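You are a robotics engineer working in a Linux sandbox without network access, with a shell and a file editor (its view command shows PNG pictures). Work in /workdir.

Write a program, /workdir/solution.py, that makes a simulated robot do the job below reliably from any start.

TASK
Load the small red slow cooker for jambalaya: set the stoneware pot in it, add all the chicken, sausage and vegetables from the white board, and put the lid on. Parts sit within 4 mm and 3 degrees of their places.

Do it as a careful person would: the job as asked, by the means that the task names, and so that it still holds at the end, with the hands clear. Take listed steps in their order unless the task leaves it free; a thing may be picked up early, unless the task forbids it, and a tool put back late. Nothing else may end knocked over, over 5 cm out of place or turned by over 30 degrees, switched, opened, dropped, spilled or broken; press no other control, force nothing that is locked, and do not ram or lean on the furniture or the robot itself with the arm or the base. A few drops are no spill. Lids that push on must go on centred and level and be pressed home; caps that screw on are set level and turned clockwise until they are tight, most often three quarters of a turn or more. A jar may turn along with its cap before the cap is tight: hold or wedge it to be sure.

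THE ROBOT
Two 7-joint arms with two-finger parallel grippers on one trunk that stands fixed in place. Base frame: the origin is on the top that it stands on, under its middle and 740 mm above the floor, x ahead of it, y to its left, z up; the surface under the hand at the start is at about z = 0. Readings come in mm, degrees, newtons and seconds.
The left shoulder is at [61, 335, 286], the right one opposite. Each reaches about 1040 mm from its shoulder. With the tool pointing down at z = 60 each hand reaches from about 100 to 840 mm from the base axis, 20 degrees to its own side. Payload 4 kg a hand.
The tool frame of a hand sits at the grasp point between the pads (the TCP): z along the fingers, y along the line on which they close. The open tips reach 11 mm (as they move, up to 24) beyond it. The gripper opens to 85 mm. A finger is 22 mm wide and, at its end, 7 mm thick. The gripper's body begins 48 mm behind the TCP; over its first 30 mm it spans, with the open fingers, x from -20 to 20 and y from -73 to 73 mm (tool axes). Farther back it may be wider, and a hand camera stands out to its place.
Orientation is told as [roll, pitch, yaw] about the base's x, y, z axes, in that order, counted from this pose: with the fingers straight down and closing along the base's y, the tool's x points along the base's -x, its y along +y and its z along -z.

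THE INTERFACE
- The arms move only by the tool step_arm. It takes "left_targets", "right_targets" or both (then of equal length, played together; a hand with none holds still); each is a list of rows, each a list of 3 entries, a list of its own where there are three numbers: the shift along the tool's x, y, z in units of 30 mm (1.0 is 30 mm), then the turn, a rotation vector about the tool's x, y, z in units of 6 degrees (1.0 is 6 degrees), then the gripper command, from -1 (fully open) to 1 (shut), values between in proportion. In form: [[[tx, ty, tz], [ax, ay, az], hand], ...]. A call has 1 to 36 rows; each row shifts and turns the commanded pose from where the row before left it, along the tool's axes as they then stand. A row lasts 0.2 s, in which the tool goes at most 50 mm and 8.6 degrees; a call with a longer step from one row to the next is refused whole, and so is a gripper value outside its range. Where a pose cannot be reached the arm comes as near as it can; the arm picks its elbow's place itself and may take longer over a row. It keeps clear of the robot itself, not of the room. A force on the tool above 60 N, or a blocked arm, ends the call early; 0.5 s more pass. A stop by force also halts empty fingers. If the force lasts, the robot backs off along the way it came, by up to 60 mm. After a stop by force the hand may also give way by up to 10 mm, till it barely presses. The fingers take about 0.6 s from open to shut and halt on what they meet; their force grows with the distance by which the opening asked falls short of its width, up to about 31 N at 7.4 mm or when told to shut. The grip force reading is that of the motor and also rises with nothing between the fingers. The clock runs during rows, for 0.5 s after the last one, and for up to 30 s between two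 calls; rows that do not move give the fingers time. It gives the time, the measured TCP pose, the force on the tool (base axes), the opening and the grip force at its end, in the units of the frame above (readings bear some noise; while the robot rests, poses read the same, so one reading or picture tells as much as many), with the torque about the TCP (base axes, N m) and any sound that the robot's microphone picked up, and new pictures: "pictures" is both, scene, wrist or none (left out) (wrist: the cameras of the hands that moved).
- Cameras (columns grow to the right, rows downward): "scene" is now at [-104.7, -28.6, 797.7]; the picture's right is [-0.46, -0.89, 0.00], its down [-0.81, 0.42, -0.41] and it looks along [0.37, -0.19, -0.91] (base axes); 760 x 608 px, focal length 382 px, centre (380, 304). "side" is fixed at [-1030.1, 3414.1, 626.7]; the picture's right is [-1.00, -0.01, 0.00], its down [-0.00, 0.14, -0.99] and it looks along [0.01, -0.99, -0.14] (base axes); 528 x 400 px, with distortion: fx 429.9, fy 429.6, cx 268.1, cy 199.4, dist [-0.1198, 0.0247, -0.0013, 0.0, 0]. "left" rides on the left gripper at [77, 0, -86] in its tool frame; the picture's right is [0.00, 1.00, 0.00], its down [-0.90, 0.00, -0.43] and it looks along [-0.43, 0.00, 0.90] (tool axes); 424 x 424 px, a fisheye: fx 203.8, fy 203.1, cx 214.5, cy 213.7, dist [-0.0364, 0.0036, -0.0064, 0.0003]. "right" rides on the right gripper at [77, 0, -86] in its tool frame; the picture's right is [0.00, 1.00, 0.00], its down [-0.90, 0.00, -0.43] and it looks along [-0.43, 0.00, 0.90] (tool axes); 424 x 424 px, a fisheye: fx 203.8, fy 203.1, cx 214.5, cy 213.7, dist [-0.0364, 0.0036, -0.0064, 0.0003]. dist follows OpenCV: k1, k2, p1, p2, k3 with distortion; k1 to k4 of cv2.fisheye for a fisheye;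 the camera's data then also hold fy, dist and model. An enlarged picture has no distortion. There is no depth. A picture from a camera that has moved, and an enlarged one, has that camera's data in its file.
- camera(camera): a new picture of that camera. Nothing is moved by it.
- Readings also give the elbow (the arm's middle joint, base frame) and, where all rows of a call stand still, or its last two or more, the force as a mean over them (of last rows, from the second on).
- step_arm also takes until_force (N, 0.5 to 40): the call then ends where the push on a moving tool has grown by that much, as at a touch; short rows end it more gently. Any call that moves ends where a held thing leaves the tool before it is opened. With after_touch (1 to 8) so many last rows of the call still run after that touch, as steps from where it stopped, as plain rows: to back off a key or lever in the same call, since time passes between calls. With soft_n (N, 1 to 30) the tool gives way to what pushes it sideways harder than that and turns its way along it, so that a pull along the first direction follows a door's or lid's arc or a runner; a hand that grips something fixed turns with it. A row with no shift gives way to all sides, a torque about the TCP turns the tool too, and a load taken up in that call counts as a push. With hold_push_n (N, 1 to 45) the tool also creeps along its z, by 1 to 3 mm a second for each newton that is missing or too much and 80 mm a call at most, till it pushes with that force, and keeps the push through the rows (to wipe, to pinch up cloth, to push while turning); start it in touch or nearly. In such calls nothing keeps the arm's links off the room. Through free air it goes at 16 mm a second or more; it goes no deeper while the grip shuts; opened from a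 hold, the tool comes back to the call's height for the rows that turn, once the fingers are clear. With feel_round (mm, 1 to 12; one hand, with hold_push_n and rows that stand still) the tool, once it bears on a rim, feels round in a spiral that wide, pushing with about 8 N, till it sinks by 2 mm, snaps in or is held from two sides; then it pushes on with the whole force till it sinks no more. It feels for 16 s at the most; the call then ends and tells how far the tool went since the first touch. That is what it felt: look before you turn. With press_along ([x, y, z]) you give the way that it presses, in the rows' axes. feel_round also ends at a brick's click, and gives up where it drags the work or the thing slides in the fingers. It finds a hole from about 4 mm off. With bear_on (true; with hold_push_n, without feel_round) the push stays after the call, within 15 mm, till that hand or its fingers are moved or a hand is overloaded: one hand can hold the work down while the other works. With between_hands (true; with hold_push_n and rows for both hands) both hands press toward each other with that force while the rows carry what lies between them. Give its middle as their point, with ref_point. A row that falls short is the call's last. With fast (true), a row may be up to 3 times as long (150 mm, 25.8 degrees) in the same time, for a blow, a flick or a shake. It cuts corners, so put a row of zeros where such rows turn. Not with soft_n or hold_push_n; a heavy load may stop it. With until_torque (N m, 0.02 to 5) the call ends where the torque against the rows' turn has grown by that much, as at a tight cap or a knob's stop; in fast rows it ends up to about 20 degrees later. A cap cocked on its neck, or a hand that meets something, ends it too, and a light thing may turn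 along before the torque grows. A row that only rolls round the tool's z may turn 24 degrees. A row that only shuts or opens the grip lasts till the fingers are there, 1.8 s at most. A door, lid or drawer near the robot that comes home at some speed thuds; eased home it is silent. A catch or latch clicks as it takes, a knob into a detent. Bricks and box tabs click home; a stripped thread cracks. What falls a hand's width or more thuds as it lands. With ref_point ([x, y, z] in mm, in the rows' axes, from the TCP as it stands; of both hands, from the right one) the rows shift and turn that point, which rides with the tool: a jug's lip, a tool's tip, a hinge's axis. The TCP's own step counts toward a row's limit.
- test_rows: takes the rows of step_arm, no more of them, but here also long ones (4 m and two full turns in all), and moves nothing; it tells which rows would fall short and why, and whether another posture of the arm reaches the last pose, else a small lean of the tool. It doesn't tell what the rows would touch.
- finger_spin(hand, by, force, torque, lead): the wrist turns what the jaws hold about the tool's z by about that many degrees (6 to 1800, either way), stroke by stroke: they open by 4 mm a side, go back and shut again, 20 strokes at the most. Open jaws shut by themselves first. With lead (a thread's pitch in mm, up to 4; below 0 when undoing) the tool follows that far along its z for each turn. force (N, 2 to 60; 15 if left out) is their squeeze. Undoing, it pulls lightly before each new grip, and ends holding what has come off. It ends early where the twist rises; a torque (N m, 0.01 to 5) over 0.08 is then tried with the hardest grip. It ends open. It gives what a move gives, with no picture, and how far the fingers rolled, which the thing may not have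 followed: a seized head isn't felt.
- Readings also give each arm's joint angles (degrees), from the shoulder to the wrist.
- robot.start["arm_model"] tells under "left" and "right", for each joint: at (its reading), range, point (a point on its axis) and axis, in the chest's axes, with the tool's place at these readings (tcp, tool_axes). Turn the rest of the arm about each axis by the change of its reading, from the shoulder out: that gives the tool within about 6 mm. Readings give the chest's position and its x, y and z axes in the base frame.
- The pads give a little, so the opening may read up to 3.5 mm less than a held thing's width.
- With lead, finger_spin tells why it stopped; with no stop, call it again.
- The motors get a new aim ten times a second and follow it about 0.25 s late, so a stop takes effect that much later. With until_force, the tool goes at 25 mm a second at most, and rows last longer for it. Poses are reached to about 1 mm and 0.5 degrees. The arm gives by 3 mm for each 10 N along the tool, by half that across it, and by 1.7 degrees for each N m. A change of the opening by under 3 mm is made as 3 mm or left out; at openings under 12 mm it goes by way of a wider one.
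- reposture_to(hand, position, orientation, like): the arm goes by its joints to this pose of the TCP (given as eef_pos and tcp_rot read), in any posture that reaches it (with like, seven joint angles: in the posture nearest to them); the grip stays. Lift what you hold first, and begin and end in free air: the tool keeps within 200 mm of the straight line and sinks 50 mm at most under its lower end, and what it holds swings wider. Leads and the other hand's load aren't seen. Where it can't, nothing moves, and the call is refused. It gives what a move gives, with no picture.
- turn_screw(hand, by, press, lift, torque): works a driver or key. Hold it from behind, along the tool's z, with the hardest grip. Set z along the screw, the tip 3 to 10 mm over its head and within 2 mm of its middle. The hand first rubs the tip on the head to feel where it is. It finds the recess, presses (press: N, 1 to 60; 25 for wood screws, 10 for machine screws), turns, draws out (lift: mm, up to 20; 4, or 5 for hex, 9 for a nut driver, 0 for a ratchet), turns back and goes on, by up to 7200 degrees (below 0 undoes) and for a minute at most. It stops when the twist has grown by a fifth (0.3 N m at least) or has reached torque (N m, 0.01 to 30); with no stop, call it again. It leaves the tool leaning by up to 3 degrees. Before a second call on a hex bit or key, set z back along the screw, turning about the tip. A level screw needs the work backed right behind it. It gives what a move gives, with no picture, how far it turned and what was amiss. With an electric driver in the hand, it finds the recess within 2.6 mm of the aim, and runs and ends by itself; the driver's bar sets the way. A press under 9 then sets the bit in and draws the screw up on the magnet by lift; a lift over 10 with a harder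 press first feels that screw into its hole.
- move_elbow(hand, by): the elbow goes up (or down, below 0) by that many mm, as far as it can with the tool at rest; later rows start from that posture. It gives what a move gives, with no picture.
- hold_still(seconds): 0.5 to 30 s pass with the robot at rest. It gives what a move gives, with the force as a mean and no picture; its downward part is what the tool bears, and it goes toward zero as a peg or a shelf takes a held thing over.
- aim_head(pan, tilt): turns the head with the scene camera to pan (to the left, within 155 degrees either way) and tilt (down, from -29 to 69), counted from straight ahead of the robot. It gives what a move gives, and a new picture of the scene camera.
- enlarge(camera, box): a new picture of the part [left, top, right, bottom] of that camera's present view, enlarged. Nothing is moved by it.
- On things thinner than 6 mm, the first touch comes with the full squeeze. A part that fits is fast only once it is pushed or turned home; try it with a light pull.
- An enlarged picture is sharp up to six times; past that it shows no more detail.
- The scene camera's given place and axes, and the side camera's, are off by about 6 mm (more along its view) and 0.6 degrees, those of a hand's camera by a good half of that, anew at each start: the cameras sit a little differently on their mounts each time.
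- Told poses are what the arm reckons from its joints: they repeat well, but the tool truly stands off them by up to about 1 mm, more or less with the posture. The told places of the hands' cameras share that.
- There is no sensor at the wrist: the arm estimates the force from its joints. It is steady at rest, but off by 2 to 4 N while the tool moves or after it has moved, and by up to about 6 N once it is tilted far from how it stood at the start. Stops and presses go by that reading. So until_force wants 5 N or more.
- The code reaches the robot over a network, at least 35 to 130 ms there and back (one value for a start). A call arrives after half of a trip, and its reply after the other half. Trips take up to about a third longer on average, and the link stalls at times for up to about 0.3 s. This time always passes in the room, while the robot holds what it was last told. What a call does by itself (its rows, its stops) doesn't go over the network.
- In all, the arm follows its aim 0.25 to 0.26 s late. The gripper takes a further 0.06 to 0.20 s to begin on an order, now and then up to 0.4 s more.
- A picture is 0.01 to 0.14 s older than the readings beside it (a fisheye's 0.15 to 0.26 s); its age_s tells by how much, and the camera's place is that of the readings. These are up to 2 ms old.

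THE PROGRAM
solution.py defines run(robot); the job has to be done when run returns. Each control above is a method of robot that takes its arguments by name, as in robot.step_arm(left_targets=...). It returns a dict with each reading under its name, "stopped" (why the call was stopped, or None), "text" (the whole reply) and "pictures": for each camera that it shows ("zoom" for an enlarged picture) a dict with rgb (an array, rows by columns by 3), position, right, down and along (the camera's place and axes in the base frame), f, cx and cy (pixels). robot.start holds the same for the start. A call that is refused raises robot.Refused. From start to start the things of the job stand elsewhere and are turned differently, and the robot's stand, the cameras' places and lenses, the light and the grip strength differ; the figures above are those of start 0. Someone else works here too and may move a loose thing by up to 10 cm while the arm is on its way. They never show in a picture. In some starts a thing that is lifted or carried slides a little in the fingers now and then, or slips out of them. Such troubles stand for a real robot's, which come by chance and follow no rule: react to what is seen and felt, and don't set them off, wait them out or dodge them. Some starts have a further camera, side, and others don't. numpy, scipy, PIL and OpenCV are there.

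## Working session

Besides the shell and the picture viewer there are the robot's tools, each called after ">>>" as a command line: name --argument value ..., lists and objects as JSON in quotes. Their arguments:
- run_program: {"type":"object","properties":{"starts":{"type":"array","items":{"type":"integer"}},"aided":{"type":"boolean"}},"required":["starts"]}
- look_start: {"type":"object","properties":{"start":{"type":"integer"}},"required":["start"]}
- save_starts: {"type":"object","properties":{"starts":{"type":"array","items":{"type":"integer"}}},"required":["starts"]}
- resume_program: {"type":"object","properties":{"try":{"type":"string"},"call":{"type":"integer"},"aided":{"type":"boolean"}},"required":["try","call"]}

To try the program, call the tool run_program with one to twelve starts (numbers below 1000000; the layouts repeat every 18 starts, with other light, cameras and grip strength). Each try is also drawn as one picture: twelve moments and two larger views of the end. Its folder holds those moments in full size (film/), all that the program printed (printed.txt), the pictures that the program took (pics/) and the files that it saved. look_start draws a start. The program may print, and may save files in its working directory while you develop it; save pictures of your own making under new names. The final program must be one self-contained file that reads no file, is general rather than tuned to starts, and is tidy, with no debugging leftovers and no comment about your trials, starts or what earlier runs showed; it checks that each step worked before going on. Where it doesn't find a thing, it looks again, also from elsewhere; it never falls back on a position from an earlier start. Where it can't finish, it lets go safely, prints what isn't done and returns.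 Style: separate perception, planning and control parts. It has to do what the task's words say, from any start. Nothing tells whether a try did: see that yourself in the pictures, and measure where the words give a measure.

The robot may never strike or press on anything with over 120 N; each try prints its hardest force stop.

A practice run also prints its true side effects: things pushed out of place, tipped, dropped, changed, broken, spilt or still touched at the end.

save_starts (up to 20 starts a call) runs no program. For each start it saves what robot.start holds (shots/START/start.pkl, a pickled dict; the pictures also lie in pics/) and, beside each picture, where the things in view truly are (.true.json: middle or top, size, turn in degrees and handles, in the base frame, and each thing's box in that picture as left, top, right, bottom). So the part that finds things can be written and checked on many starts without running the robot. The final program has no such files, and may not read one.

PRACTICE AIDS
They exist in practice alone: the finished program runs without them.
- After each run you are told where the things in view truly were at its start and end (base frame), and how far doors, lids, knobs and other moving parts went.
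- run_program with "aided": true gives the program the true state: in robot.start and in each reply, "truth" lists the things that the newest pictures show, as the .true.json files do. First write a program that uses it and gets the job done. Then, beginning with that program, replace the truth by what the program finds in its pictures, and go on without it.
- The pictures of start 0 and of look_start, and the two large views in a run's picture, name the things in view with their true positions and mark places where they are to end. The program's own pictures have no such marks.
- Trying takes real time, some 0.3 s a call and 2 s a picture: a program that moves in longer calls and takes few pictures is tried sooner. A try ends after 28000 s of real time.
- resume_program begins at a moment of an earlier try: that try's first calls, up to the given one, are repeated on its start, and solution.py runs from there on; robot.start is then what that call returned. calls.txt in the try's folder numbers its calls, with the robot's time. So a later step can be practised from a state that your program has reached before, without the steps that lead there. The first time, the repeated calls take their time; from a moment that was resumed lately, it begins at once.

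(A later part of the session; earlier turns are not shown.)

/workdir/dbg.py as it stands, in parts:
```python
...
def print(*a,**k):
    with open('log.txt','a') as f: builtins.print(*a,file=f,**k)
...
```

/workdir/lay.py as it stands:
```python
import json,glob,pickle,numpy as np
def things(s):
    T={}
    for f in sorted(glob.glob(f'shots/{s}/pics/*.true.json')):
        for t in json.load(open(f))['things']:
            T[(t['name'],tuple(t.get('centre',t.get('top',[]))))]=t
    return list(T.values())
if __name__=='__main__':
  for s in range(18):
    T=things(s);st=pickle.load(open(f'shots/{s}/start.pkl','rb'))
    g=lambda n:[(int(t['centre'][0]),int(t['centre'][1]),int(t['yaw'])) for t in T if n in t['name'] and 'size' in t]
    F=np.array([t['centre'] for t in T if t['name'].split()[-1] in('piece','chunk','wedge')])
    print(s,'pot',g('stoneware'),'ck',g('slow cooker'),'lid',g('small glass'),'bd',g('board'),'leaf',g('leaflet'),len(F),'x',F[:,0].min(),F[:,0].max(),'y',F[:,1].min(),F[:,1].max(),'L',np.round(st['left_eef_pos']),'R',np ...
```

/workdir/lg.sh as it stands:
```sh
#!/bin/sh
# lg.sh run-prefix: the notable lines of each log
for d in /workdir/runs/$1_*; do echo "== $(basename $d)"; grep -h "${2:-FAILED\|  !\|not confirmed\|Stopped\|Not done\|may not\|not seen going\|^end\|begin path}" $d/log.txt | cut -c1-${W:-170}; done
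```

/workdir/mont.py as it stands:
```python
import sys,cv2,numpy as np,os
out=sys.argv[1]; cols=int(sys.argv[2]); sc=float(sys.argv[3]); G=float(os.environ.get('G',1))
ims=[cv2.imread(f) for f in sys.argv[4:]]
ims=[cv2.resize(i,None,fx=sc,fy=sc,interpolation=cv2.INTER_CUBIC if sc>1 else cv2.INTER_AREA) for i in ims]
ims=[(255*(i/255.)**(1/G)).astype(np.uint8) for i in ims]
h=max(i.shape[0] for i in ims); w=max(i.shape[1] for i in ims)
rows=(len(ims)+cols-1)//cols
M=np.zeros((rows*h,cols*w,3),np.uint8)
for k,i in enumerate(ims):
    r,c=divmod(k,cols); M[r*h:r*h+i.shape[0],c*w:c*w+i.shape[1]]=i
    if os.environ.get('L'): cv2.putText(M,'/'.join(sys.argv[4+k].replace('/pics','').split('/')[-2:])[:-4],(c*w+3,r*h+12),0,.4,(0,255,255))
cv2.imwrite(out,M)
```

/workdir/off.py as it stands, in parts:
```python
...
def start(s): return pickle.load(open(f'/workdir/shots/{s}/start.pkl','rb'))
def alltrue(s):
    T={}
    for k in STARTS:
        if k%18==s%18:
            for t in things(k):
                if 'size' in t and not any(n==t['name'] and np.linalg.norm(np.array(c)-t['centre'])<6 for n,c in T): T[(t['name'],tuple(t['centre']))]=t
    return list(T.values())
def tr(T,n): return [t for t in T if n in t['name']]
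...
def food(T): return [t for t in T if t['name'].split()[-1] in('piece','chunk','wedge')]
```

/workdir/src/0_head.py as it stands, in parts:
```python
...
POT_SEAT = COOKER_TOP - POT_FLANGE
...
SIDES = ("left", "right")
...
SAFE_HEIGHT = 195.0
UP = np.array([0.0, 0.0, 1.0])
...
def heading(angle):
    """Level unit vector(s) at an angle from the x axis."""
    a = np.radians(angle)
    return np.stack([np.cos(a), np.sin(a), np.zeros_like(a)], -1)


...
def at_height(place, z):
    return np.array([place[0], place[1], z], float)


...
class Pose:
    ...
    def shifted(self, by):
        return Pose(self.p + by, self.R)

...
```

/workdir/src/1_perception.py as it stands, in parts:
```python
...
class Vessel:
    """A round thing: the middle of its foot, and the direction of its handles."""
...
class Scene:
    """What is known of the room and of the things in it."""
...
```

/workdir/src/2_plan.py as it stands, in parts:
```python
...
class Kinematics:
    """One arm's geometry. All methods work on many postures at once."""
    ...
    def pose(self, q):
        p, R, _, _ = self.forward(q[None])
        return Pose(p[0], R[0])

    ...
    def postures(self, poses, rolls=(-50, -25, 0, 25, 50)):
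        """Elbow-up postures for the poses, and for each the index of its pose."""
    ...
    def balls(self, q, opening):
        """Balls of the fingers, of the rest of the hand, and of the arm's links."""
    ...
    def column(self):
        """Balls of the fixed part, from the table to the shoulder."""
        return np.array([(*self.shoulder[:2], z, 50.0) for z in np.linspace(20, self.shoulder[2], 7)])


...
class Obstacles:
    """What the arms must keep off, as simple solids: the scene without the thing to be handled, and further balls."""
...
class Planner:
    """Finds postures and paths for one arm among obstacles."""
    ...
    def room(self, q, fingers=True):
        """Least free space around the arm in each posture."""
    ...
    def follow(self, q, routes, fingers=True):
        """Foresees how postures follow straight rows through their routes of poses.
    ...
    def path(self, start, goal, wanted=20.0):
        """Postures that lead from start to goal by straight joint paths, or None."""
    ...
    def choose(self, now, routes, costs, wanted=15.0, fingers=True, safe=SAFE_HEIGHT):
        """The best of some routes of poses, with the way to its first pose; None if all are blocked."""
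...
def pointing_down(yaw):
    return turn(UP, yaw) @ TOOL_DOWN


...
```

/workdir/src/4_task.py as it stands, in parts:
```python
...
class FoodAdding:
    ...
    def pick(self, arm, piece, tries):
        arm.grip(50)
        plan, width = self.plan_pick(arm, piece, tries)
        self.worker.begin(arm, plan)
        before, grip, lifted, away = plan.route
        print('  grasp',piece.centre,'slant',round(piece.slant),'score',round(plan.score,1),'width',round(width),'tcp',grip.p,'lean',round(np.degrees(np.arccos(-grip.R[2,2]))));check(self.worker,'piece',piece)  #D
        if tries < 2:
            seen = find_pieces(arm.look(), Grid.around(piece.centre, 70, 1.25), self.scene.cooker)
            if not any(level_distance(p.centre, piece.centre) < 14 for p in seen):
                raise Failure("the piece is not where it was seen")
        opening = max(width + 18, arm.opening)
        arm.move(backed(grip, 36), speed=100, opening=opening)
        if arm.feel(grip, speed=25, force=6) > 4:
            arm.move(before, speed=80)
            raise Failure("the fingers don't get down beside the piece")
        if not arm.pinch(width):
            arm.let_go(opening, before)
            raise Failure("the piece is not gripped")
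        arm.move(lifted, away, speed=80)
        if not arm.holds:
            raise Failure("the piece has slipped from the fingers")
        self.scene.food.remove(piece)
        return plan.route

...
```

```bash
cd /workdir && sed -i 's/np.arccos(-grip.R\[2,2\])/np.arccos(min(1,-grip.R[2,2]))/' src/4_task.py; W=150 ./lg.sh 020 | uniq -c; W=110 ./lg.sh 020 "pot plan\|pot grip\|pot over\|^align"
```

```text
      1 == 020_start0
      1     ! 102 step_arm stopped in row 4 (right hand): the held thing left the tool; the commanded pose is now the measured one
      1   begin path 0 score 29.3 stopped in row 4 (right hand): the held thing left the tool; the commanded pose is now the measured one r 177.2 [307.4, -0.9
      1 FAILED piece the right arm was stopped (stopped in row 4 (right hand): the held thing left the tool; the commanded pose is now the measured one)
      1     ! 112 step_arm stopped in row 3 (right hand): the held thing left the tool; the commanded pose is now the measured one
      1     ! 255 step_arm stopped in row 3 (right hand): the held thing left the tool; the commanded pose is now the measured one
      1 end 708.0 ['chicken', 'chicken', 'sausage', 'sausage', 'sausage', 'onion', 'pepper', 'celery', 'celery', 'tomato', 'tomato']
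      1 == 020_start1
      1 == 020_start2
      4 FAILED piece the views of the cooker don't agree
      1   begin path 0 score 0.1 None r 152.9 [164.9, -202.7, 90.4] [-0.2, -42.0, -150.2] err [0.7 0.4] F [-1.0, -2.4, -1.6] M [0.14, -0.01, -0.18] w 50.4 q [
      1   begin path 1 score 0.4 None r 442.2 [85.8, -135.0, 101.5] [-0.1, 30.3, 30.0] err [0.8 0.3] F [-1.3, -1.8, -0.4] M [0.21, 0.02, -0.07] w 50.1 q [ 28 
      1     ! 271 step_arm stopped in row 3 (right hand): the held thing left the tool; the commanded pose is now the measured one
      1 end 691.2 ['chicken', 'chicken', 'sausage', 'sausage', 'sausage', 'onion', 'pepper', 'celery', 'celery', 'tomato', 'tomato']
      1 == 020_start3
      1 == 020_start4
      1     ! 170 step_arm stopped in row 3 (right hand): the held thing left the tool; the commanded pose is now the measured one
      1     ! 275 step_arm stopped in row 3 (left hand): the held thing left the tool; the commanded pose is now the measured one
      1     ! 285 step_arm left hand out of reach, approached as far as the arm can: row 4 (row 4: joint 4, 6 at its end (1 is at the shoulder); short by 7.0 
      1   begin path 0 score 40.9 out of reach l 491.8 [334.7, -267.8, 305.8] [-0.1, 0.1, 90.1] err [0. 0.] F [-0.2, -0.5, 0.2] M [0.08, -0.03, -0.15] w 52.7 
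      1 FAILED piece the piece can't be looked at
      1     ! 286 step_arm left hand out of reach, approached as far as the arm can: row 1 (row 1: joint 4, 6 at its end (1 is at the shoulder); short by 23.0
      1   begin path 0 score 40.7 out of reach l 493.4 [334.5, -267.0, 306.4] [-0.1, 0.0, 90.1] err [0. 0.] F [-1.5, -0.9, 0.2] M [0.17, -0.2, -0.1] w 52.7 q 
      1 FAILED piece the piece can't be looked at
      1     ! 287 step_arm left hand out of reach, approached as far as the arm can: row 1 (row 1: joint 4, 6 at its end (1 is at the shoulder); short by 23.0
      1   begin path 0 score 40.6 out of reach l 494.7 [334.4, -266.8, 308.5] [-0.2, 0.2, 90.1] err [0. 0.] F [-0.9, -1.0, 1.2] M [0.21, -0.08, -0.14] w 52.7 
      1 FAILED piece the piece can't be looked at
      1     ! 288 step_arm left hand out of reach, approached as far as the arm can: row 1 (row 1: joint 4, 6 at its end (1 is at the shoulder); short by 21.0
      1   begin path 1 score 38.8 out of reach l 496.0 [334.3, -266.4, 309.4] [-0.2, 0.2, 90.1] err [0. 0.] F [-0.9, -1.6, 0.8] M [0.3, -0.09, -0.16] w 52.7 q
      1 FAILED piece the piece can't be looked at
      1     ! 308 step_arm stopped in row 3 (left hand): the held thing left the tool; the commanded pose is now the measured one
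      1     ! 310 step_arm stopped in row 3 (left hand): the held thing left the tool; the commanded pose is now the measured one
      1 FAILED piece the piece has slipped from the fingers
      1     ! 329 step_arm stopped in row 3 (left hand): the held thing left the tool; the commanded pose is now the measured one
      1 FAILED piece the piece has slipped from the fingers
      1     ! 427 step_arm right hand out of reach, approached as far as the arm can: row 11 (row 11: the arm would meet the other arm; short by 19.0 mm and 0
      1   begin path 0 score 10.6 out of reach r 727.8 [129.2, 200.1, 171.6] [-0.2, -0.1, -97.3] err [0. 0.] F [-0.3, 0.8, -1.3] M [-0.16, 0.01, -0.03] w 50.4
      1 FAILED piece the right arm was stopped (out of reach)
      1 Stopped, as a piece of food can't be picked up.
      1 Not done: adding the food, putting the lid on.
      1 end 832.0 ['chicken', 'chicken', 'sausage', 'sausage', 'sausage', 'onion', 'pepper', 'celery', 'tomato', 'tomato']
      1 == 020_start6
      1 FAILED put_in the pot's rim is not gripped
      1     ! 183 step_arm stopped in row 5 (right hand): the held thing left the tool; the commanded pose is now the measured one
      1 FAILED piece the piece has slipped from the fingers
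      1     ! 321 step_arm stopped in row 8 (right hand): the held thing left the tool; the commanded pose is now the measured one
      1 FAILED piece the piece has slipped from the fingers
      1     ! 496 step_arm stopped in row 5 (right hand): the held thing left the tool; the commanded pose is now the measured one
      1 FAILED put_on the lid has slipped from the fingers
      1 end 923.9 ['chicken', 'chicken', 'sausage', 'sausage', 'sausage', 'onion', 'pepper', 'celery', 'celery', 'tomato', 'tomato']
      1 == 020_start7
      1     ! 251 step_arm stopped in row 2 (right hand): the held thing left the tool; the commanded pose is now the measured one
      1     ! 275 step_arm heard: thud | stopped in row 5 (right hand): the held thing left the tool; the commanded pose is now the measured one
      1   begin path 0 score 20.4 stopped in row 5 (right hand): the held thing left the tool; the commanded pose is now the measured one r 483.2 [298.7, -191
      1 FAILED piece the right arm was stopped (stopped in row 5 (right hand): the held thing left the tool; the commanded pose is now the measured one)
      1 1 piece(s) of the recipe were not seen going in, and none is left on the table.
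      1 end 914.0 ['chicken', 'chicken', 'sausage', 'sausage', 'onion', 'celery', 'celery', 'tomato', 'tomato', 'tomato']
      1 == 020_start8
      1     ! 94 step_arm stopped in row 3 (right hand): the held thing left the tool; the commanded pose is now the measured one
      1 FAILED piece the piece has slipped from the fingers
      1     ! 175 step_arm left hand out of reach, approached as far as the arm can: row 4 (row 4: joint 4 at its end (1 is at the shoulder); short by 7.0 mm 
      1   begin path 1 score 39.3 out of reach l 306.2 [372.8, -249.1, 306.1] [-0.3, 0.0, 60.0] err [0. 0.] F [-0.6, -1.6, 0.6] M [0.14, 0.03, -0.05] w 40.0 q
      1 FAILED piece the piece can't be looked at
      1     ! 176 step_arm left hand out of reach, approached as far as the arm can: row 1 (row 1: joint 4 at its end (1 is at the shoulder); short by 22.0 mm
      1   begin path 1 score 38.8 out of reach l 307.7 [372.3, -248.2, 306.6] [-0.2, -0.1, 60.0] err [0. 0.] F [-0.7, -1.3, 0.7] M [0.05, -0.1, -0.16] w 40.0 
      1 FAILED piece the piece can't be looked at
      1     ! 177 step_arm left hand out of reach, approached as far as the arm can: row 1 (row 1: joint 4 at its end (1 is at the shoulder); short by 21.0 mm
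      1   begin path 1 score 38.8 out of reach l 309.0 [372.1, -248.2, 308.0] [-0.2, -0.1, 60.0] err [0. 0.] F [-0.3, -1.3, 0.0] M [-0.04, -0.03, -0.31] w 40.
      1 FAILED piece the piece can't be looked at
      1     ! 178 step_arm left hand out of reach, approached as far as the arm can: row 1 (row 1: joint 4, 6 at its end (1 is at the shoulder); short by 21.0
      1   begin path 1 score 38.8 out of reach l 310.2 [372.1, -247.6, 308.8] [-0.3, -0.1, 60.0] err [0. 0.] F [-0.2, -1.3, -0.3] M [0.01, -0.02, -0.3] w 40.0
      1 FAILED piece the piece can't be looked at
      1     ! 205 step_arm left hand out of reach, approached as far as the arm can: row 4 (row 4: joint 4 at its end (1 is at the shoulder); short by 23.0 mm
      1   begin path 1 score 38.6 out of reach l 355.4 [297.1, -291.6, 289.9] [0.1, 0.0, 179.9] err [0. 0.] F [-1.2, -1.1, -0.2] M [-0.08, -0.4, -0.02] w 38.8
      1 FAILED piece the piece can't be looked at
      1     ! 206 step_arm left hand out of reach, approached as far as the arm can: row 1 (row 1: joint 4 at its end (1 is at the shoulder); short by 39.0 mm
      1   begin path 1 score 38.7 out of reach l 356.9 [296.8, -291.6, 291.6] [0.2, 0.0, 179.9] err [0. 0.] F [-1.0, -1.3, -1.2] M [-0.01, -0.41, -0.07] w 38.
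      1 FAILED piece the piece can't be looked at
      1     ! 207 step_arm left hand out of reach, approached as far as the arm can: row 1 (row 1: joint 4 at its end (1 is at the shoulder); short by 35.0 mm
      1   begin path 1 score 38.7 out of reach l 358.3 [296.4, -290.5, 293.4] [0.2, 0.0, 179.9] err [0. 0.] F [-0.4, -1.3, -1.8] M [0.09, -0.28, -0.13] w 38.8
      1 FAILED piece the piece can't be looked at
      1     ! 208 step_arm left hand out of reach, approached as far as the arm can: row 1 (row 1: joint 4 at its end (1 is at the shoulder); short by 35.0 mm
      1   begin path 1 score 38.7 out of reach l 359.5 [296.4, -290.1, 294.4] [0.2, 0.1, 179.9] err [0. 0.] F [-0.5, -1.0, -1.4] M [0.09, -0.2, -0.14] w 38.8 
      1 FAILED piece the piece can't be looked at
      1     ! 235 step_arm left hand out of reach, approached as far as the arm can: row 2 (row 2: joint 4 at its end (1 is at the shoulder); short by 25.0 mm
      1   begin path 1 score 39.0 out of reach l 404.4 [371.3, -290.7, 221.6] [0.3, -0.1, -150.0] err [0. 0.] F [-0.8, -1.9, -2.7] M [0.23, -0.17, -0.03] w 38
      1   begin path 2 score -4.3 None r 425.1 [126.5, -143.9, 105.5] [10.1, 30.3, 127.6] err [0.3 0.3] F [-1.0, 0.6, 0.7] M [0.08, -0.17, 0.3] w 50.0 q [ 105
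      1     ! 257 step_arm stopped in row 7 (right hand): the held thing left the tool; the commanded pose is now the measured one
      1 FAILED piece the piece has slipped from the fingers
      1     ! 258 step_arm left hand out of reach, approached as far as the arm can: row 1 (row 1: joint 4 at its end (1 is at the shoulder); short by 11.0 mm
      1   begin path 1 score 38.8 out of reach l 440.4 [370.7, -289.9, 228.6] [0.5, -0.1, -150.1] err [0. 0.] F [0.2, -1.2, -2.0] M [0.01, 0.0, -0.1] w 38.8 q
      1   not confirmed None
      1     ! 265 step_arm left hand out of reach, approached as far as the arm can: row 1 (row 1: joint 4 at its end (1 is at the shoulder); short by 9.0 mm 
      1   begin path 1 score 38.8 out of reach l 448.2 [370.6, -288.4, 236.8] [0.8, -0.1, -150.1] err [0. 0.] F [0.0, -1.5, -2.2] M [0.14, -0.02, -0.05] w 38.
      1   begin path 1 score -8.2 None r 460.9 [124.6, -129.6, 105.9] [-0.2, 24.2, 105.0] err [0.6 0.3] F [-0.6, 0.9, 2.1] M [0.11, -0.01, 0.09] w 50.0 q [ 11
      1   begin path 0 score 2.8 None r 477.0 [124.1, -130.0, 117.2] [-0.1, 24.3, 105.0] err [1.3 0.3] F [-0.4, -0.2, 1.4] M [0.39, 0.03, 0.19] w 26.4 q [ 117
      1 FAILED piece there is no free way for the arm
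      1     ! 288 step_arm left hand out of reach, approached as far as the arm can: row 1 (row 1: joint 4 at its end (1 is at the shoulder); short by 8.0 mm 
      1   begin path 1 score 38.8 out of reach l 484.1 [369.2, -287.0, 244.0] [1.1, -0.1, -150.1] err [0. 0.] F [-0.2, -1.3, -2.9] M [0.15, 0.06, -0.23] w 38.
      1   begin path 0 score 1.8 None r 497.2 [123.0, -130.1, 106.2] [0.1, -24.0, -75.2] err [0.2 0.2] F [-1.3, -0.5, 0.7] M [0.42, -0.07, 0.24] w 50.0 q [104
      1 FAILED piece there is no free way for the arm
      1     ! 306 step_arm left hand out of reach, approached as far as the arm can: row 1 (row 1: joint 4 at its end (1 is at the shoulder); short by 8.0 mm 
      1   begin path 1 score 38.8 out of reach l 519.3 [368.9, -285.7, 250.7] [1.3, -0.2, -150.1] err [0. 0.] F [-0.2, -1.1, -1.3] M [-0.03, -0.13, -0.07] w 3
      1   begin path 1 score -4.9 None r 548.8 [121.2, -130.7, 106.5] [0.1, -24.3, -75.1] err [0.2 0.3] F [-1.1, 0.5, 0.7] M [0.22, -0.22, 0.09] w 50.8 q [ 83
      1 FAILED piece there is no free way for the arm
      1     ! 353 step_arm stopped in row 6 (left hand): the held thing left the tool; the commanded pose is now the measured one
      1 FAILED piece the piece has slipped from the fingers
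      1     ! 375 step_arm left hand out of reach, approached as far as the arm can: row 4 (row 4: joint 4 at its end (1 is at the shoulder); short by 34.0 mm
      1   begin path 1 score 38.9 out of reach l 642.4 [359.6, -270.3, 279.5] [0.3, 0.1, -150.0] err [0. 0.] F [-0.3, -0.7, -1.0] M [0.1, -0.19, 0.02] w 39.6 
      1   begin path 0 score -10.8 None r 657.0 [106.1, -55.5, 115.6] [9.8, -0.2, -90.1] err [1.1 0.3] F [0.4, -0.2, 1.0] M [0.32, 0.36, 0.14] w 49.6 q [ 53  
      1     ! 393 step_arm stopped in row 3 (right hand): the held thing left the tool; the commanded pose is now the measured one
      1 FAILED piece the piece has slipped from the fingers
      1     ! 394 step_arm left hand out of reach, approached as far as the arm can: row 1 (row 1: joint 4 at its end (1 is at the shoulder); short by 10.0 mm
      1   begin path 1 score 38.8 out of reach l 671.1 [359.1, -269.7, 282.7] [0.4, 0.1, -150.0] err [0. 0.] F [0.2, -0.6, -2.0] M [0.09, -0.09, -0.12] w 39.6
      1   begin path 2 score -9.1 None r 688.3 [115.5, -38.2, 111.5] [0.1, 12.1, 127.6] err [0.5 0.2] F [-1.1, -0.6, 2.0] M [0.31, 0.04, 0.19] w 50.4 q [ 104 
      1 FAILED piece there is no free way for the arm
      1     ! 420 step_arm left hand out of reach, approached as far as the arm can: row 1 (row 1: joint 4 at its end (1 is at the shoulder); short by 9.0 mm 
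      1   begin path 1 score 38.8 out of reach l 714.0 [358.9, -268.7, 285.5] [0.4, 0.1, -150.0] err [0. 0.] F [0.1, -0.5, -1.6] M [-0.01, -0.12, -0.23] w 39.
      1   begin path 0 score -3.9 None r 726.2 [115.3, -39.3, 111.0] [-0.1, 12.1, 127.5] err [0.4 0.1] F [0.8, -0.9, 2.1] M [0.54, 0.18, 0.15] w 50.0 q [ 104 
      1 FAILED piece there is no free way for the arm
      1     ! 439 step_arm left hand out of reach, approached as far as the arm can: row 1 (row 1: joint 4 at its end (1 is at the shoulder); short by 9.0 mm 
      1   begin path 1 score 38.8 out of reach l 749.9 [358.7, -268.4, 287.2] [0.5, 0.1, -150.0] err [0. 0.] F [0.6, -0.9, -1.7] M [0.09, 0.01, -0.11] w 39.6 
      1   begin path 2 score -13.2 None r 782.3 [117.1, -36.7, 111.3] [-0.1, 11.9, 120.0] err [0.4 0.1] F [-0.9, -1.5, 1.8] M [0.46, -0.11, 0.09] w 50.4 q [ 1
      1   begin path 0 score 0.2 None r 799.0 [117.1, -37.1, 122.5] [0.0, 12.0, 119.9] err [0.9 0.1] F [-0.2, -1.2, 1.1] M [0.51, 0.21, 0.11] w 31.6 q [ 118  
      1 FAILED piece there is no free way for the arm
      1     ! 469 step_arm right hand out of reach, approached as far as the arm can: row 6 (row 6: the arm would meet the other arm; short by 30.0 mm and 0.0
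      1   begin path 3 score 36.3 out of reach r 807.5 [117.1, -37.2, 281.3] [-0.1, 11.9, 119.9] err [0. 0.] F [-1.6, -1.3, 0.1] M [0.43, -0.16, -0.01] w 43.2
      1   begin path 1 score -0.0 None l 817.1 [182.6, 22.2, 135.9] [25.0, 0.0, 90.0] err [0.7 0. ] F [-0.6, -0.3, -0.4] M [-0.16, -0.08, -0.04] w 39.6 q [ 20
      1     ! 487 step_arm stopped in row 3 (left hand): the held thing left the tool; the commanded pose is now the measured one
      1     ! 488 step_arm stopped in row 3 (left hand): the held thing left the tool; the commanded pose is now the measured one
      1 FAILED piece the piece has slipped from the fingers
      1     ! 576 step_arm stopped in row 3 (right hand): the held thing left the tool; the commanded pose is now the measured one
      1 end 1226.4 ['chicken', 'chicken', 'sausage', 'sausage', 'sausage', 'onion', 'pepper', 'celery', 'celery', 'tomato', 'tomato']
== 020_start0
pot plan 13.8 aside 62
pot grip 26.6 r 93.3 [368.1, -506.5, 62.6] [-23.3, 0.2, -111.3] err [1.8 1.7] F [1.3, -2.2, -1.3] M [-0.35, -0
pot over r 105.7 [375.5, -227.7, 212.9] [-25.2, -0.1, -117.7] err [1.4 0.2] F [-0.4, -1.1, -11.7] M [-0.32, -0
align 2.0 -0.9
align 1.5 -0.3
== 020_start1
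pot plan 12.2 aside 30
pot grip 35.4 r 91.5 [348.0, -396.6, 62.5] [-23.4, 0.0, -17.8] err [2.  1.6] F [0.1, 4.0, 0.7] M [0.6, -0.31, 
pot over r 105.5 [305.6, -64.5, 213.1] [-24.9, 0.2, 29.8] err [0.7 0.4] F [-0.1, 1.6, -9.8] M [0.54, 0.42, -0.
align 0.4 2.6
align 0.3 -0.2
== 020_start2
pot plan 11.8 aside 86
pot grip 26.9 r 91.5 [259.0, -618.5, 62.7] [23.6, 0.1, 168.8] err [1.4 1.4] F [-0.6, 1.4, -1.3] M [0.66, -0.14
pot over r 105.4 [381.0, -385.5, 213.6] [25.0, 0.3, 93.9] err [0.3 0.4] F [-0.3, -0.8, -10.9] M [0.07, -0.74, 
align 0.6 0.3
== 020_start3
pot plan 12.5 aside -30
pot grip 34.0 r 86.6 [321.8, -489.1, 63.3] [23.4, -0.1, 139.5] err [0.4 1.6] F [2.8, 0.9, -1.1] M [0.37, -0.38
pot over r 99.9 [295.4, -175.5, 214.7] [24.8, 0.1, 152.9] err [1.5 0.3] F [-1.2, -1.9, -9.2] M [1.02, -0.64, 0
align 1.3 -0.1
== 020_start4
pot plan 11.3 aside -30
pot grip 33.5 r 89.5 [455.0, -615.8, 62.9] [-23.6, -0.1, -93.7] err [1.3 1.4] F [4.2, 1.6, -0.7] M [-0.3, -0.4
pot over r 106.3 [390.9, -215.6, 213.6] [-25.1, 0.0, -30.1] err [0.7 0.2] F [-0.5, -0.1, -10.4] M [0.57, -0.42
align 0.7 -2.7
align 0.5 0.4
== 020_start6
pot plan 12.4 aside -30
pot plan 12.0 aside -30
pot grip 20.9 r 189.0 [426.2, -555.1, 62.8] [-23.3, -0.1, -108.4] err [1.3 1.7] F [0.7, -0.9, 1.3] M [-0.36, -
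pot over r 204.0 [341.9, -165.2, 213.1] [-24.9, 0.2, -29.9] err [1.2 0.2] F [-0.9, -1.7, -8.4] M [0.95, -0.6, 
align 1.2 -1.5
align 0.5 0.1
== 020_start7
pot plan 13.4 aside 70
pot grip 25.9 r 102.3 [350.6, -499.7, 62.7] [-23.5, 0.0, -94.2] err [1.9 1.5] F [2.1, 1.4, 1.1] M [-0.29, -1.4
pot over r 115.7 [430.1, -219.6, 212.9] [-25.1, -0.3, -109.8] err [1.4 0.5] F [-1.1, -2.0, -8.3] M [-0.2, -1.2
align 0.8 -0.0
== 020_start8
pot plan 11.8 aside -30
pot grip 32.0 r 84.3 [298.1, -602.7, 62.8] [-23.6, -0.1, -110.3] err [1.4 1.4] F [2.1, -0.6, 0.3] M [-0.4, -0.
pot over r 100.3 [389.3, -214.9, 212.8] [-24.9, 0.3, -30.0] err [1.5 0.3] F [0.0, -1.8, -9.7] M [1.1, -0.49, 0
align 1.0 -1.7
align 1.4 0.1
```

```bash
cd /workdir && for s in 0 4 6 7 8; do echo "=== $s"; grep -B5 -A1 "left the tool" runs/020_start$s/log.txt | grep -v "begin path\|stands\|FAILED\|^piece\|^--\|out of reach" | sed 's/; the commanded pose is now the measured one//; s/the held thing left the tool/LEFT/; s/ z \[.*//; s/ tcp \[.*\]//' | cut -c1-100; done | head -150
```

```text
=== 0
  grasp [305.7  -0.1  15. ] slant 3 score 7.6 width 35 lean 0
  piece [305.7  -0.1  15. ] None TRUE chicken piece err [-1.3 -1.1]
  feel 0.0 None [-0.5  0.4 -0.4]
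   pinch 35.5 36.5 1.1
   pinch 34.0 36.1 3.7
    ! 102 step_arm stopped in row 4 (right hand): LEFT
  grasp [330.8  53.5  15. ] slant 1 score 10.0 width 32 lean 0
  piece [330.8  53.5  15. ] None TRUE chicken piece err [-2.2  0.5]
  feel 0.0 None [-1.3 -0.6  0.2]
    ! 112 step_arm stopped in row 3 (right hand): LEFT
   pinch 36.8 37.6 2.2
  drop [ 25.  -43.3  68.5] score 19.0 contents 216 w 26.2 3.6
  grasp [220.3 133.1  15. ] slant 2 score 11.3 width 29 lean 0
  piece [220.3 133.1  15. ] None TRUE bell pepper piece err [-0.7  2.1]
  feel 0.0 None [ 0.2  1.  -0.3]
    ! 255 step_arm stopped in row 3 (right hand): LEFT
   pinch 28.1 29.3 1.9
=== 4
  drop [25.   0.  56.9] score 23.3 contents 95 w 27.3 4.0
  grasp [293.2   0.2  15. ] slant 1 score 11.1 width 30 lean 0
  piece [293.2   0.2  15. ] None TRUE sausage piece err [-0.8  0.2]
  feel 0.0 None [ 0.8  0.1 -0.1]
    ! 170 step_arm stopped in row 3 (right hand): LEFT
   pinch 26.0 27.3 2.0
  calib 2 [-0.8, -0.06, 2.76, -0.02, -0.07, -0.03, 348.45, -289.68] [0.38, 0.42]
  grasp [ 172.5 -258.6   15. ] slant 1 score 3.2 width 38 lean 12
  piece [ 172.5 -258.6   15. ] None TRUE celery piece err [ 0.5 -0.6]
  feel 0.0 None [-0.3  0.  -0.9]
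    ! 275 step_arm stopped in row 3 (left hand): LEFT
   pinch 40.0 40.7 2.9
  grasp [318.6 142.8  15. ] slant 0 score 12.0 width 30 lean 0
  piece [318.6 142.8  15. ] None TRUE celery piece err [ 0.6 -0.2]
  feel 0.0 None [-0.1  0.9 -0.9]
   pinch 23.4 23.5 1.3
    ! 308 step_arm stopped in row 3 (left hand): LEFT
   pinch 21.9 22.1 1.6
   pinch 20.4 21.6 4.1
    ! 310 step_arm stopped in row 3 (left hand): LEFT
  grasp [319.  143.1  15. ] slant 0 score 12.0 width 30 lean 0
  piece [319.  143.1  15. ] None TRUE celery piece err [1.  0.1]
  feel 0.0 None [-0.1  1.1 -0.3]
   pinch 21.5 22.1 2.4
   pinch 20.0 21.6 4.0
    ! 329 step_arm stopped in row 3 (left hand): LEFT
=== 6
  grasp [416.2 168.8  15. ] slant 3 score 10.7 width 28 lean 0
  piece [416.2 168.8  15. ] None TRUE chicken piece err [-0.8  0.8]
  feel 0.0 None [-1.9 -2.1  2.5]
   pinch 28.6 29.1 0.5
   pinch 27.1 28.5 3.1
    ! 183 step_arm stopped in row 5 (right hand): LEFT
  grasp [449.4 105.2  15. ] slant 1 score 10.5 width 28 lean 0
  piece [449.4 105.2  15. ] None TRUE bell pepper piece err [ 0.4 -0.8]
  feel 0.0 None [-1.4 -1.1  1.7]
   pinch 28.8 29.1 1.0
   pinch 27.3 28.8 4.0
    ! 321 step_arm stopped in row 8 (right hand): LEFT
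  yaw 90.0 [0.2 0.4]
  pot [ 298.7 -240.8   36. ] 90.3 TRUE black stoneware pot err [ 0.7 -0.8]
  lid [ 542.4 -112.2    0. ] None TRUE small glass lid err [ 1.4 -1.2]
  feel 0.0 None [-1.9 -0.1  0.9]
    ! 496 step_arm stopped in row 5 (right hand): LEFT
=== 7
  grasp [244.3 132.4  15. ] slant 0 score 11.0 width 26 lean 0
  piece [244.3 132.4  15. ] None TRUE onion wedge err [-0.7  2.4]
  feel 0.0 None [ 0.3 -0.1  4. ]
   pinch 24.9 25.9 29.6
    ! 251 step_arm stopped in row 2 (right hand): LEFT
  grasp [154.5  34.9  15. ] slant 1 score 8.7 width 35 lean 0
  piece [154.5  34.9  15. ] None TRUE bell pepper piece err [ 0.5 -0.1]
  feel 0.0 None [0.4 0.2 3. ]
   pinch 38.5 40.1 2.8
    ! 275 step_arm heard: thud | stopped in row 5 (right hand): LEFT
SURVEY t 537.8 (760.0, -650.0) leaf [array([550.,  80., 550., 500.]), array([ 503., -599.,  547., -1
=== 8
  grasp [ 138.1 -130.1   15. ] slant 1 score 6.3 width 26 lean 24
  piece [ 138.1 -130.1   15. ] None TRUE chicken piece err [ 1.1 -0.1]
  feel 0.0 None [-0.5 -0.9  1. ]
   pinch 31.4 32.0 2.5
   pinch 29.9 31.6 4.7
    ! 94 step_arm stopped in row 3 (right hand): LEFT
  grasp [ 140.7 -193.4   15. ] slant 1 score -4.3 width 26 lean 31
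  piece [ 140.7 -193.4   15. ] None TRUE onion wedge err [-2.3  1.6]
  feel 0.0 None [-1.4  1.   1.5]
   pinch 26.6 27.2 0.6
   pinch 25.1 27.2 5.0
    ! 257 step_arm stopped in row 7 (right hand): LEFT
  grasp [ 127.4 -168.3   15. ] slant 1 score 14.2 width 25 lean 0
  piece [ 127.4 -168.3   15. ] None TRUE onion wedge err [-0.6  2.7]
  feel 0.0 None [ 0.1 -1.1  0. ]
   pinch 25.6 27.6 5.7
    ! 353 step_arm stopped in row 6 (left hand): LEFT
  grasp [123.2 -54.7  15. ] slant 1 score -10.8 width 38 lean 10
  piece [123.2 -54.7  15. ] None TRUE bell pepper piece err [-0.8 -1.7]
  feel 0.0 None [0.2 0.9 1.1]
   pinch 38.0 38.8 1.4
   pinch 36.5 37.6 3.4
    ! 393 step_arm stopped in row 3 (right hand): LEFT
  grasp [128.8 -56.8  15. ] slant 25 score 3.3 width 31 lean 31
  piece [128.8 -56.8  15. ] None TRUE bell pepper piece err [ 0.8 -0.8]
  feel 0.0 None [ 0.5 -0.7 -1.2]
   pinch 26.7 27.2 0.8
    ! 487 step_arm stopped in row 3 (left hand): LEFT
   pinch 25.2 26.8 3.0
    ! 488 step_arm stopped in row 3 (left hand): LEFT
  grasp [362.   81.9  15. ] slant 1 score 10.6 width 29 lean 0
  piece [362.   81.9  15. ] None TRUE celery piece err [-1.  -1.1]
  feel 0.0 None [-0.7 -0.5  1.8]
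   pinch 27.8 28.4 1.3
    ! 576 step_arm stopped in row 3 (right hand): LEFT
   pinch 26.2 26.4 0.5
```

```bash
cd /workdir && python - <<'E'
from off import *
seen={}
for t in food(alltrue(4))+food(alltrue(8)): seen.setdefault(t['name'],[]).append((t['size'],t['foot_top_z'],t['tilt']))
for k,v in seen.items(): print(k,v[0][0],[x[1:] for x in v])
print(tr(alltrue(4),'board'))
E
cat > pic.py <<'E'
import sys,glob,os,re
# pic.py rundir call [n]: the last n hand pictures taken before that call
d,c=sys.argv[1],int(sys.argv[2]);n=int(sys.argv[3]) if len(sys.argv)>3 else 1
calls=[l.split() for l in open(d+'/calls.txt')];k=sum(1 for x in calls if x[3]=='camera' and int(x[0])<=c)
fs=[f for f in sorted(glob.glob(d+'/pics/*.png'),key=lambda f:int(os.path.basename(f).split('_')[0])) if not os.path.basename(f).startswith('000')]
print(*fs[max(k-n,0):k])
E
G=1.5 L=1 python mont.py v/a.png 4 1 $(python pic.py runs/020_start4 310 2) $(python pic.py runs/020_start0 102 1) $(python pic.py runs/020_start8 94 1) $(python pic.py runs/020_start8 257 1) $(python pic.py runs/020_start8 353 1) $(python pic.py runs/020_start8 393 1) $(python pic.py runs/020_start8 488 1)
```

```text
chicken piece [34.0, 29.0, 24.0] [([0.0, 25.0], 0), ([0.0, 25.0], 0), ([0.0, 25.0], 0), ([0.0, 25.0], 0)]
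tomato chunk [30.0, 27.0, 21.0] [([0.0, 21.0], 0), ([0.0, 21.0], 0), ([0.0, 21.0], 0), ([8.0, 29.0], 0)]
celery piece [32.0, 30.0, 18.0] [([0.0, 18.0], 0), ([0.0, 18.0], 0), ([8.0, 26.0], 0), ([0.0, 18.0], 0)]
bell pepper piece [32.0, 30.0, 18.0] [([0.0, 18.0], 0), ([0.0, 18.0], 0)]
onion wedge [31.0, 29.0, 21.0] [([8.0, 29.0], 0), ([0.0, 21.0], 0)]
sausage piece [28.0, 28.0, 24.0] [([8.0, 32.0], 0), ([-2.0, 35.0], 22), ([8.0, 32.0], 0), ([8.0, 32.0], 0), ([8.0, 32.0], 0), ([0.0, 24.0], 0)]
[]
```

View /workdir/v/a.png

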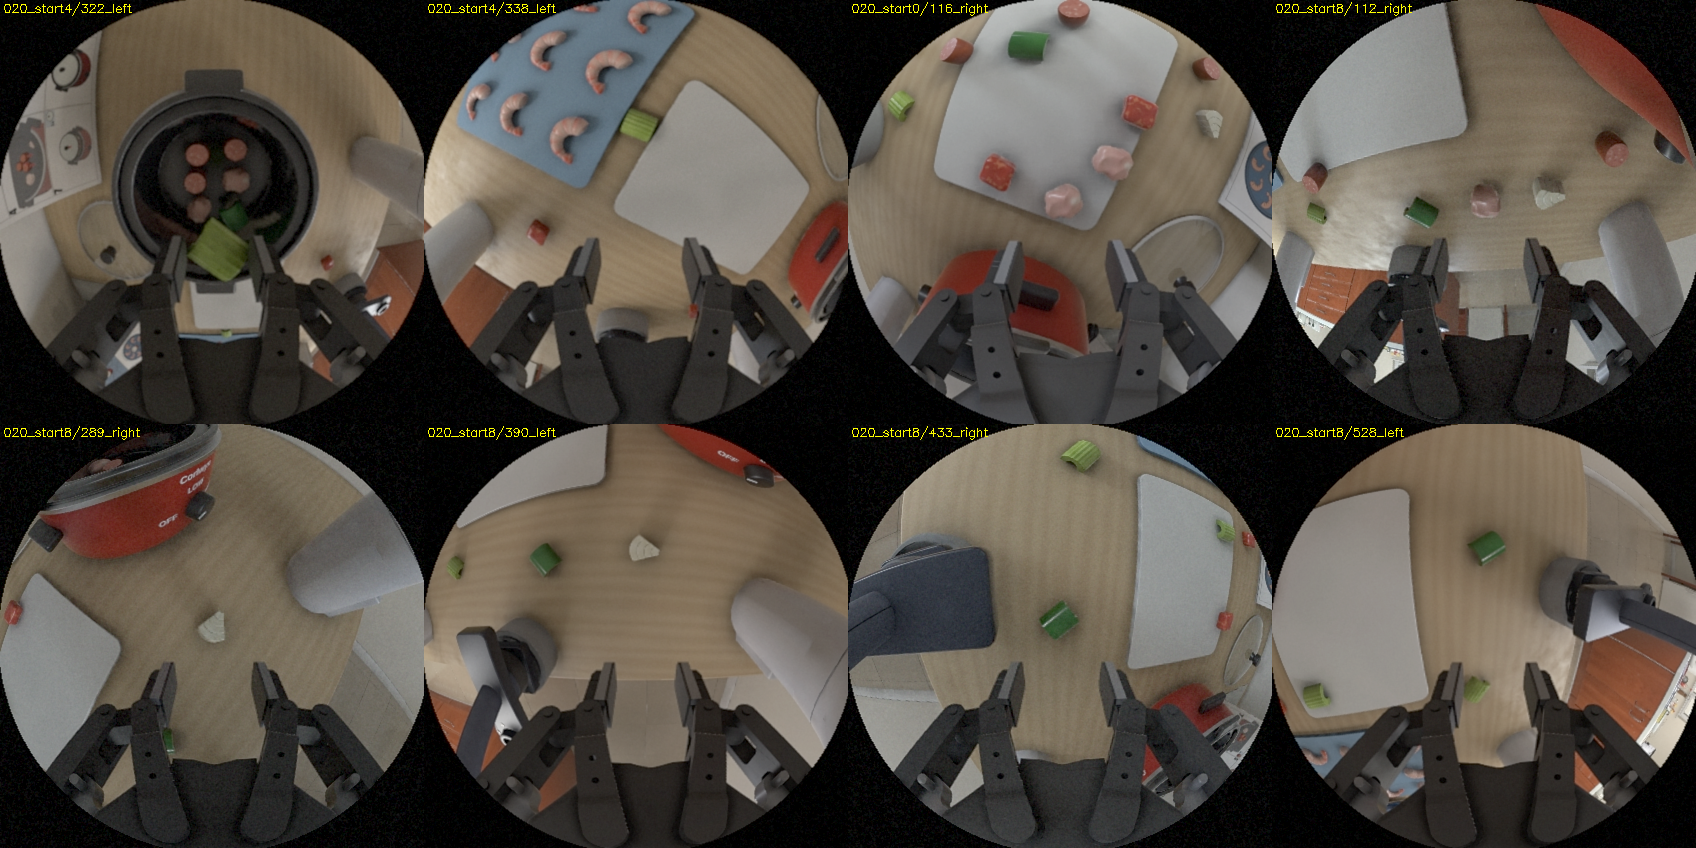

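```bash
cd /workdir && grep -B3 "no free way" runs/020_start8/log.txt | grep "begin" | sed 's/err.*q /q /' | cut -c1-170; grep -h "begin path.* l " runs/020_start8/log.txt | sed 's/err.*q /q /' | cut -c1-170 | sed -n '1p;5p;9p'; grep SURVEY runs/020_start8/log.txt | head -1 | cut -c1-200
cat >> off.py <<'E'
class FakeRobot:
    Refused=RuntimeError
    def __init__(s,st): s.start=st
def truescene(s,walls,seated=True):
    T=alltrue(s);k=tr(T,'slow cooker')[0];kc=at_height(k['centre'],0)+8*heading(k['yaw']-90);p=tr(T,'stoneware')[0];sc=Scene(walls)
    sc.cooker=Vessel(kc,k['yaw']);sc.pot=Vessel(kc+POT_SEAT*UP,k['yaw']) if seated else Vessel(at_height(p['centre'],0),p['yaw'])
    sc.lid=Vessel(at_height(tr(T,'small glass')[0]['centre'],0))
    for l in tr(T,'leaflet'):
        m=at_height(l['centre'],0)-90*heading(l['yaw']+90);h=210*heading(l['yaw']+180);sc.leaflets.append((m-h,m+h))
    return sc,food(T)
E
python - <<'E'
from off import *
sc,F=truescene(8,(750,-750));print(sc.leaflets)
E
```

```text
  begin path 0 score 2.8 None r 477.0 [124.1, -130.0, 117.2] [-0.1, 24.3, 105.0] q [ 117   28   44  128   -8   53 -142]
  begin path 0 score 0.2 None r 799.0 [117.1, -37.1, 122.5] [0.0, 12.0, 119.9] q [ 118   26   44  122  -13   48 -127]
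  begin path 1 score 39.3 out of reach l 306.2 [372.8, -249.1, 306.1] [-0.3, 0.0, 60.0] q [ 61  62 -10   3  10 115  58]
  begin path 1 score 38.6 out of reach l 355.4 [297.1, -291.6, 289.9] [0.1, 0.0, 179.9] q [ 69  64  11   2 -11 114 -69]
  begin path 1 score 39.0 out of reach l 404.4 [371.3, -290.7, 221.6] [0.3, -0.1, -150.0] q [ 63  70  -1   2   1 108 -93]
SURVEY t 49.4 (750.0, -750.0) leaf [array([540., -20., 540., 400.]), array([ 500., -689.,  530., -271.])] ('cooker', array([ 346., -289.,    0.])) ('pot', array([ 218.1, -572.1,    0. ])) ('lid', arra
[(array([552., -25.,   0.]), array([552., 395.,   0.])), (array([ 505.1, -692. ,    0. ]), array([ 527.1, -272.6,    0. ]))]
```

```bash
cd /workdir && cat > t3.py <<'E'
from off import *
sc,F=truescene(8,(750,-750));st=start(8);K={h:Kinematics(st,h) for h in SIDES}
kl=K['left'];ql=kl.postures([Pose(at_height(kl.shoulder+290*heading(90),330),pointing_down(270))])[0][2]
body=[kl.column()]+[p[0] for p in kl.balls(ql[None],50)]
P=Planner(K['right'],Obstacles(sc,body),28)
poses=[[Pose(at_height(sc.pot.centre,SAFE_HEIGHT+30),pointing_down(y))] for y in range(0,360,30)]
for q in ([117,28,44,128,-8,53,-142],[118,26,44,122,-13,48,-127]):
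    q=np.array(q,float);here=P.kin.pose(q)
    print('room now',P.room(q[None]))
    for dz in (10,20,40,60,80): print(dz,*P.follow(q[None],[[here.shifted(dz*UP)]]))
    t=time.time();pl=P.choose(q,poses,np.zeros(12),wanted=30);print(pl and (pl.score,pl.path),time.time()-t)
    g,_=P.kin.postures([p[0] for p in poses]);g=g[np.argsort(np.abs(g-q).max(1))][:5];print(g)
    for a in g: t=time.time();print(P.path(q,a),time.time()-t)
E
python t3.py
```

```text
room now [46.9]
10 [[ 117.9   26.5   44.8  127.4   -6.9   54.9 -142.8]] [46.9]
20 [[ 118.8   25.    45.6  126.7   -5.8   56.9 -143.7]] [46.9]
40 [[ 120.5   22.    47.   125.2   -3.6   60.8 -145.4]] [46.9]
60 [[ 122.1   19.2   48.1  123.6   -1.7   64.7 -147.1]] [46.9]
80 [[ 123.7   16.4   49.   121.7    0.1   68.7 -148.7]] [46.9]
(np.float64(27.23844901236289), []) 0.062264204025268555
[[  54.5    3.7   50.2  120.6   -3.4   57.1 -122.5]
 [  54.5    3.7   50.2  120.6   -3.4   57.1  -92.5]
 [  54.5    3.7   50.2  120.5   -3.4   57.1  -62.5]
 [  31.2    3.3   25.1  120.    -1.7   57.  -125.3]
 [  31.2    3.3   25.1  120.    -1.7   57.   -95.3]]
[array([  54.5,    3.7,   50.2,  120.6,   -3.4,   57.1, -122.5])] 0.0028829574584960938
[array([ 54.5,   3.7,  50.2, 120.6,  -3.4,  57.1, -92.5])] 0.0026907920837402344
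[array([ 54.5,   3.7,  50.2, 120.5,  -3.4,  57.1, -62.5])] 0.002964019775390625
[array([  67. ,   11. ,   33.4,  124.5,   -6.7,   56. , -139.1]), array([  31.2,    3.3,   25.1,  120. ,   -1.7,   57. , -125.3])] 0.047078847885131836
[array([  67. ,   11. ,   33.4,  124.5,   -6.7,   56. , -121.5]), array([ 31.2,   3.3,  25.1, 120. ,  -1.7,  57. , -95.3])] 0.028206348419189453
room now [23.6]
10 [[ 118.9   24.7   44.8  121.3  -11.8   49.8 -127.9]] [23.6]
20 [[ 119.7   23.5   45.7  120.5  -10.7   51.6 -128.8]] [23.6]
40 [[ 121.4   21.    47.   118.9   -8.6   55.2 -130.5]] [23.6]
60 [[ 122.9   18.6   48.2  117.    -6.6   58.8 -132.2]] [23.6]
80 [[ 124.3   16.4   49.   115.    -4.7   62.5 -133.8]] [23.6]
(np.float64(27.151040794193236), []) 0.05827045440673828
[[  54.5    3.7   50.2  120.6   -3.4   57.1 -122.5]
 [  54.5    3.7   50.2  120.6   -3.4   57.1  -92.5]
 [  54.5    3.7   50.2  120.5   -3.4   57.1  -62.5]
 [  31.2    3.3   25.1  120.    -1.7   57.  -125.3]
 [  31.2    3.3   25.1  120.    -1.7   57.   -95.3]]
[array([  54.5,    3.7,   50.2,  120.6,   -3.4,   57.1, -122.5])] 0.00240325927734375
[array([ 54.5,   3.7,  50.2, 120.6,  -3.4,  57.1, -92.5])] 0.0023796558380126953
[array([ 54.5,   3.7,  50.2, 120.5,  -3.4,  57.1, -62.5])] 0.002325296401977539
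[array([  31.2,    3.3,   25.1,  120. ,   -1.7,   57. , -125.3])] 0.002521038055419922
[array([ 31.2,   3.3,  25.1, 120. ,  -1.7,  57. , -95.3])] 0.0023849010467529297
```

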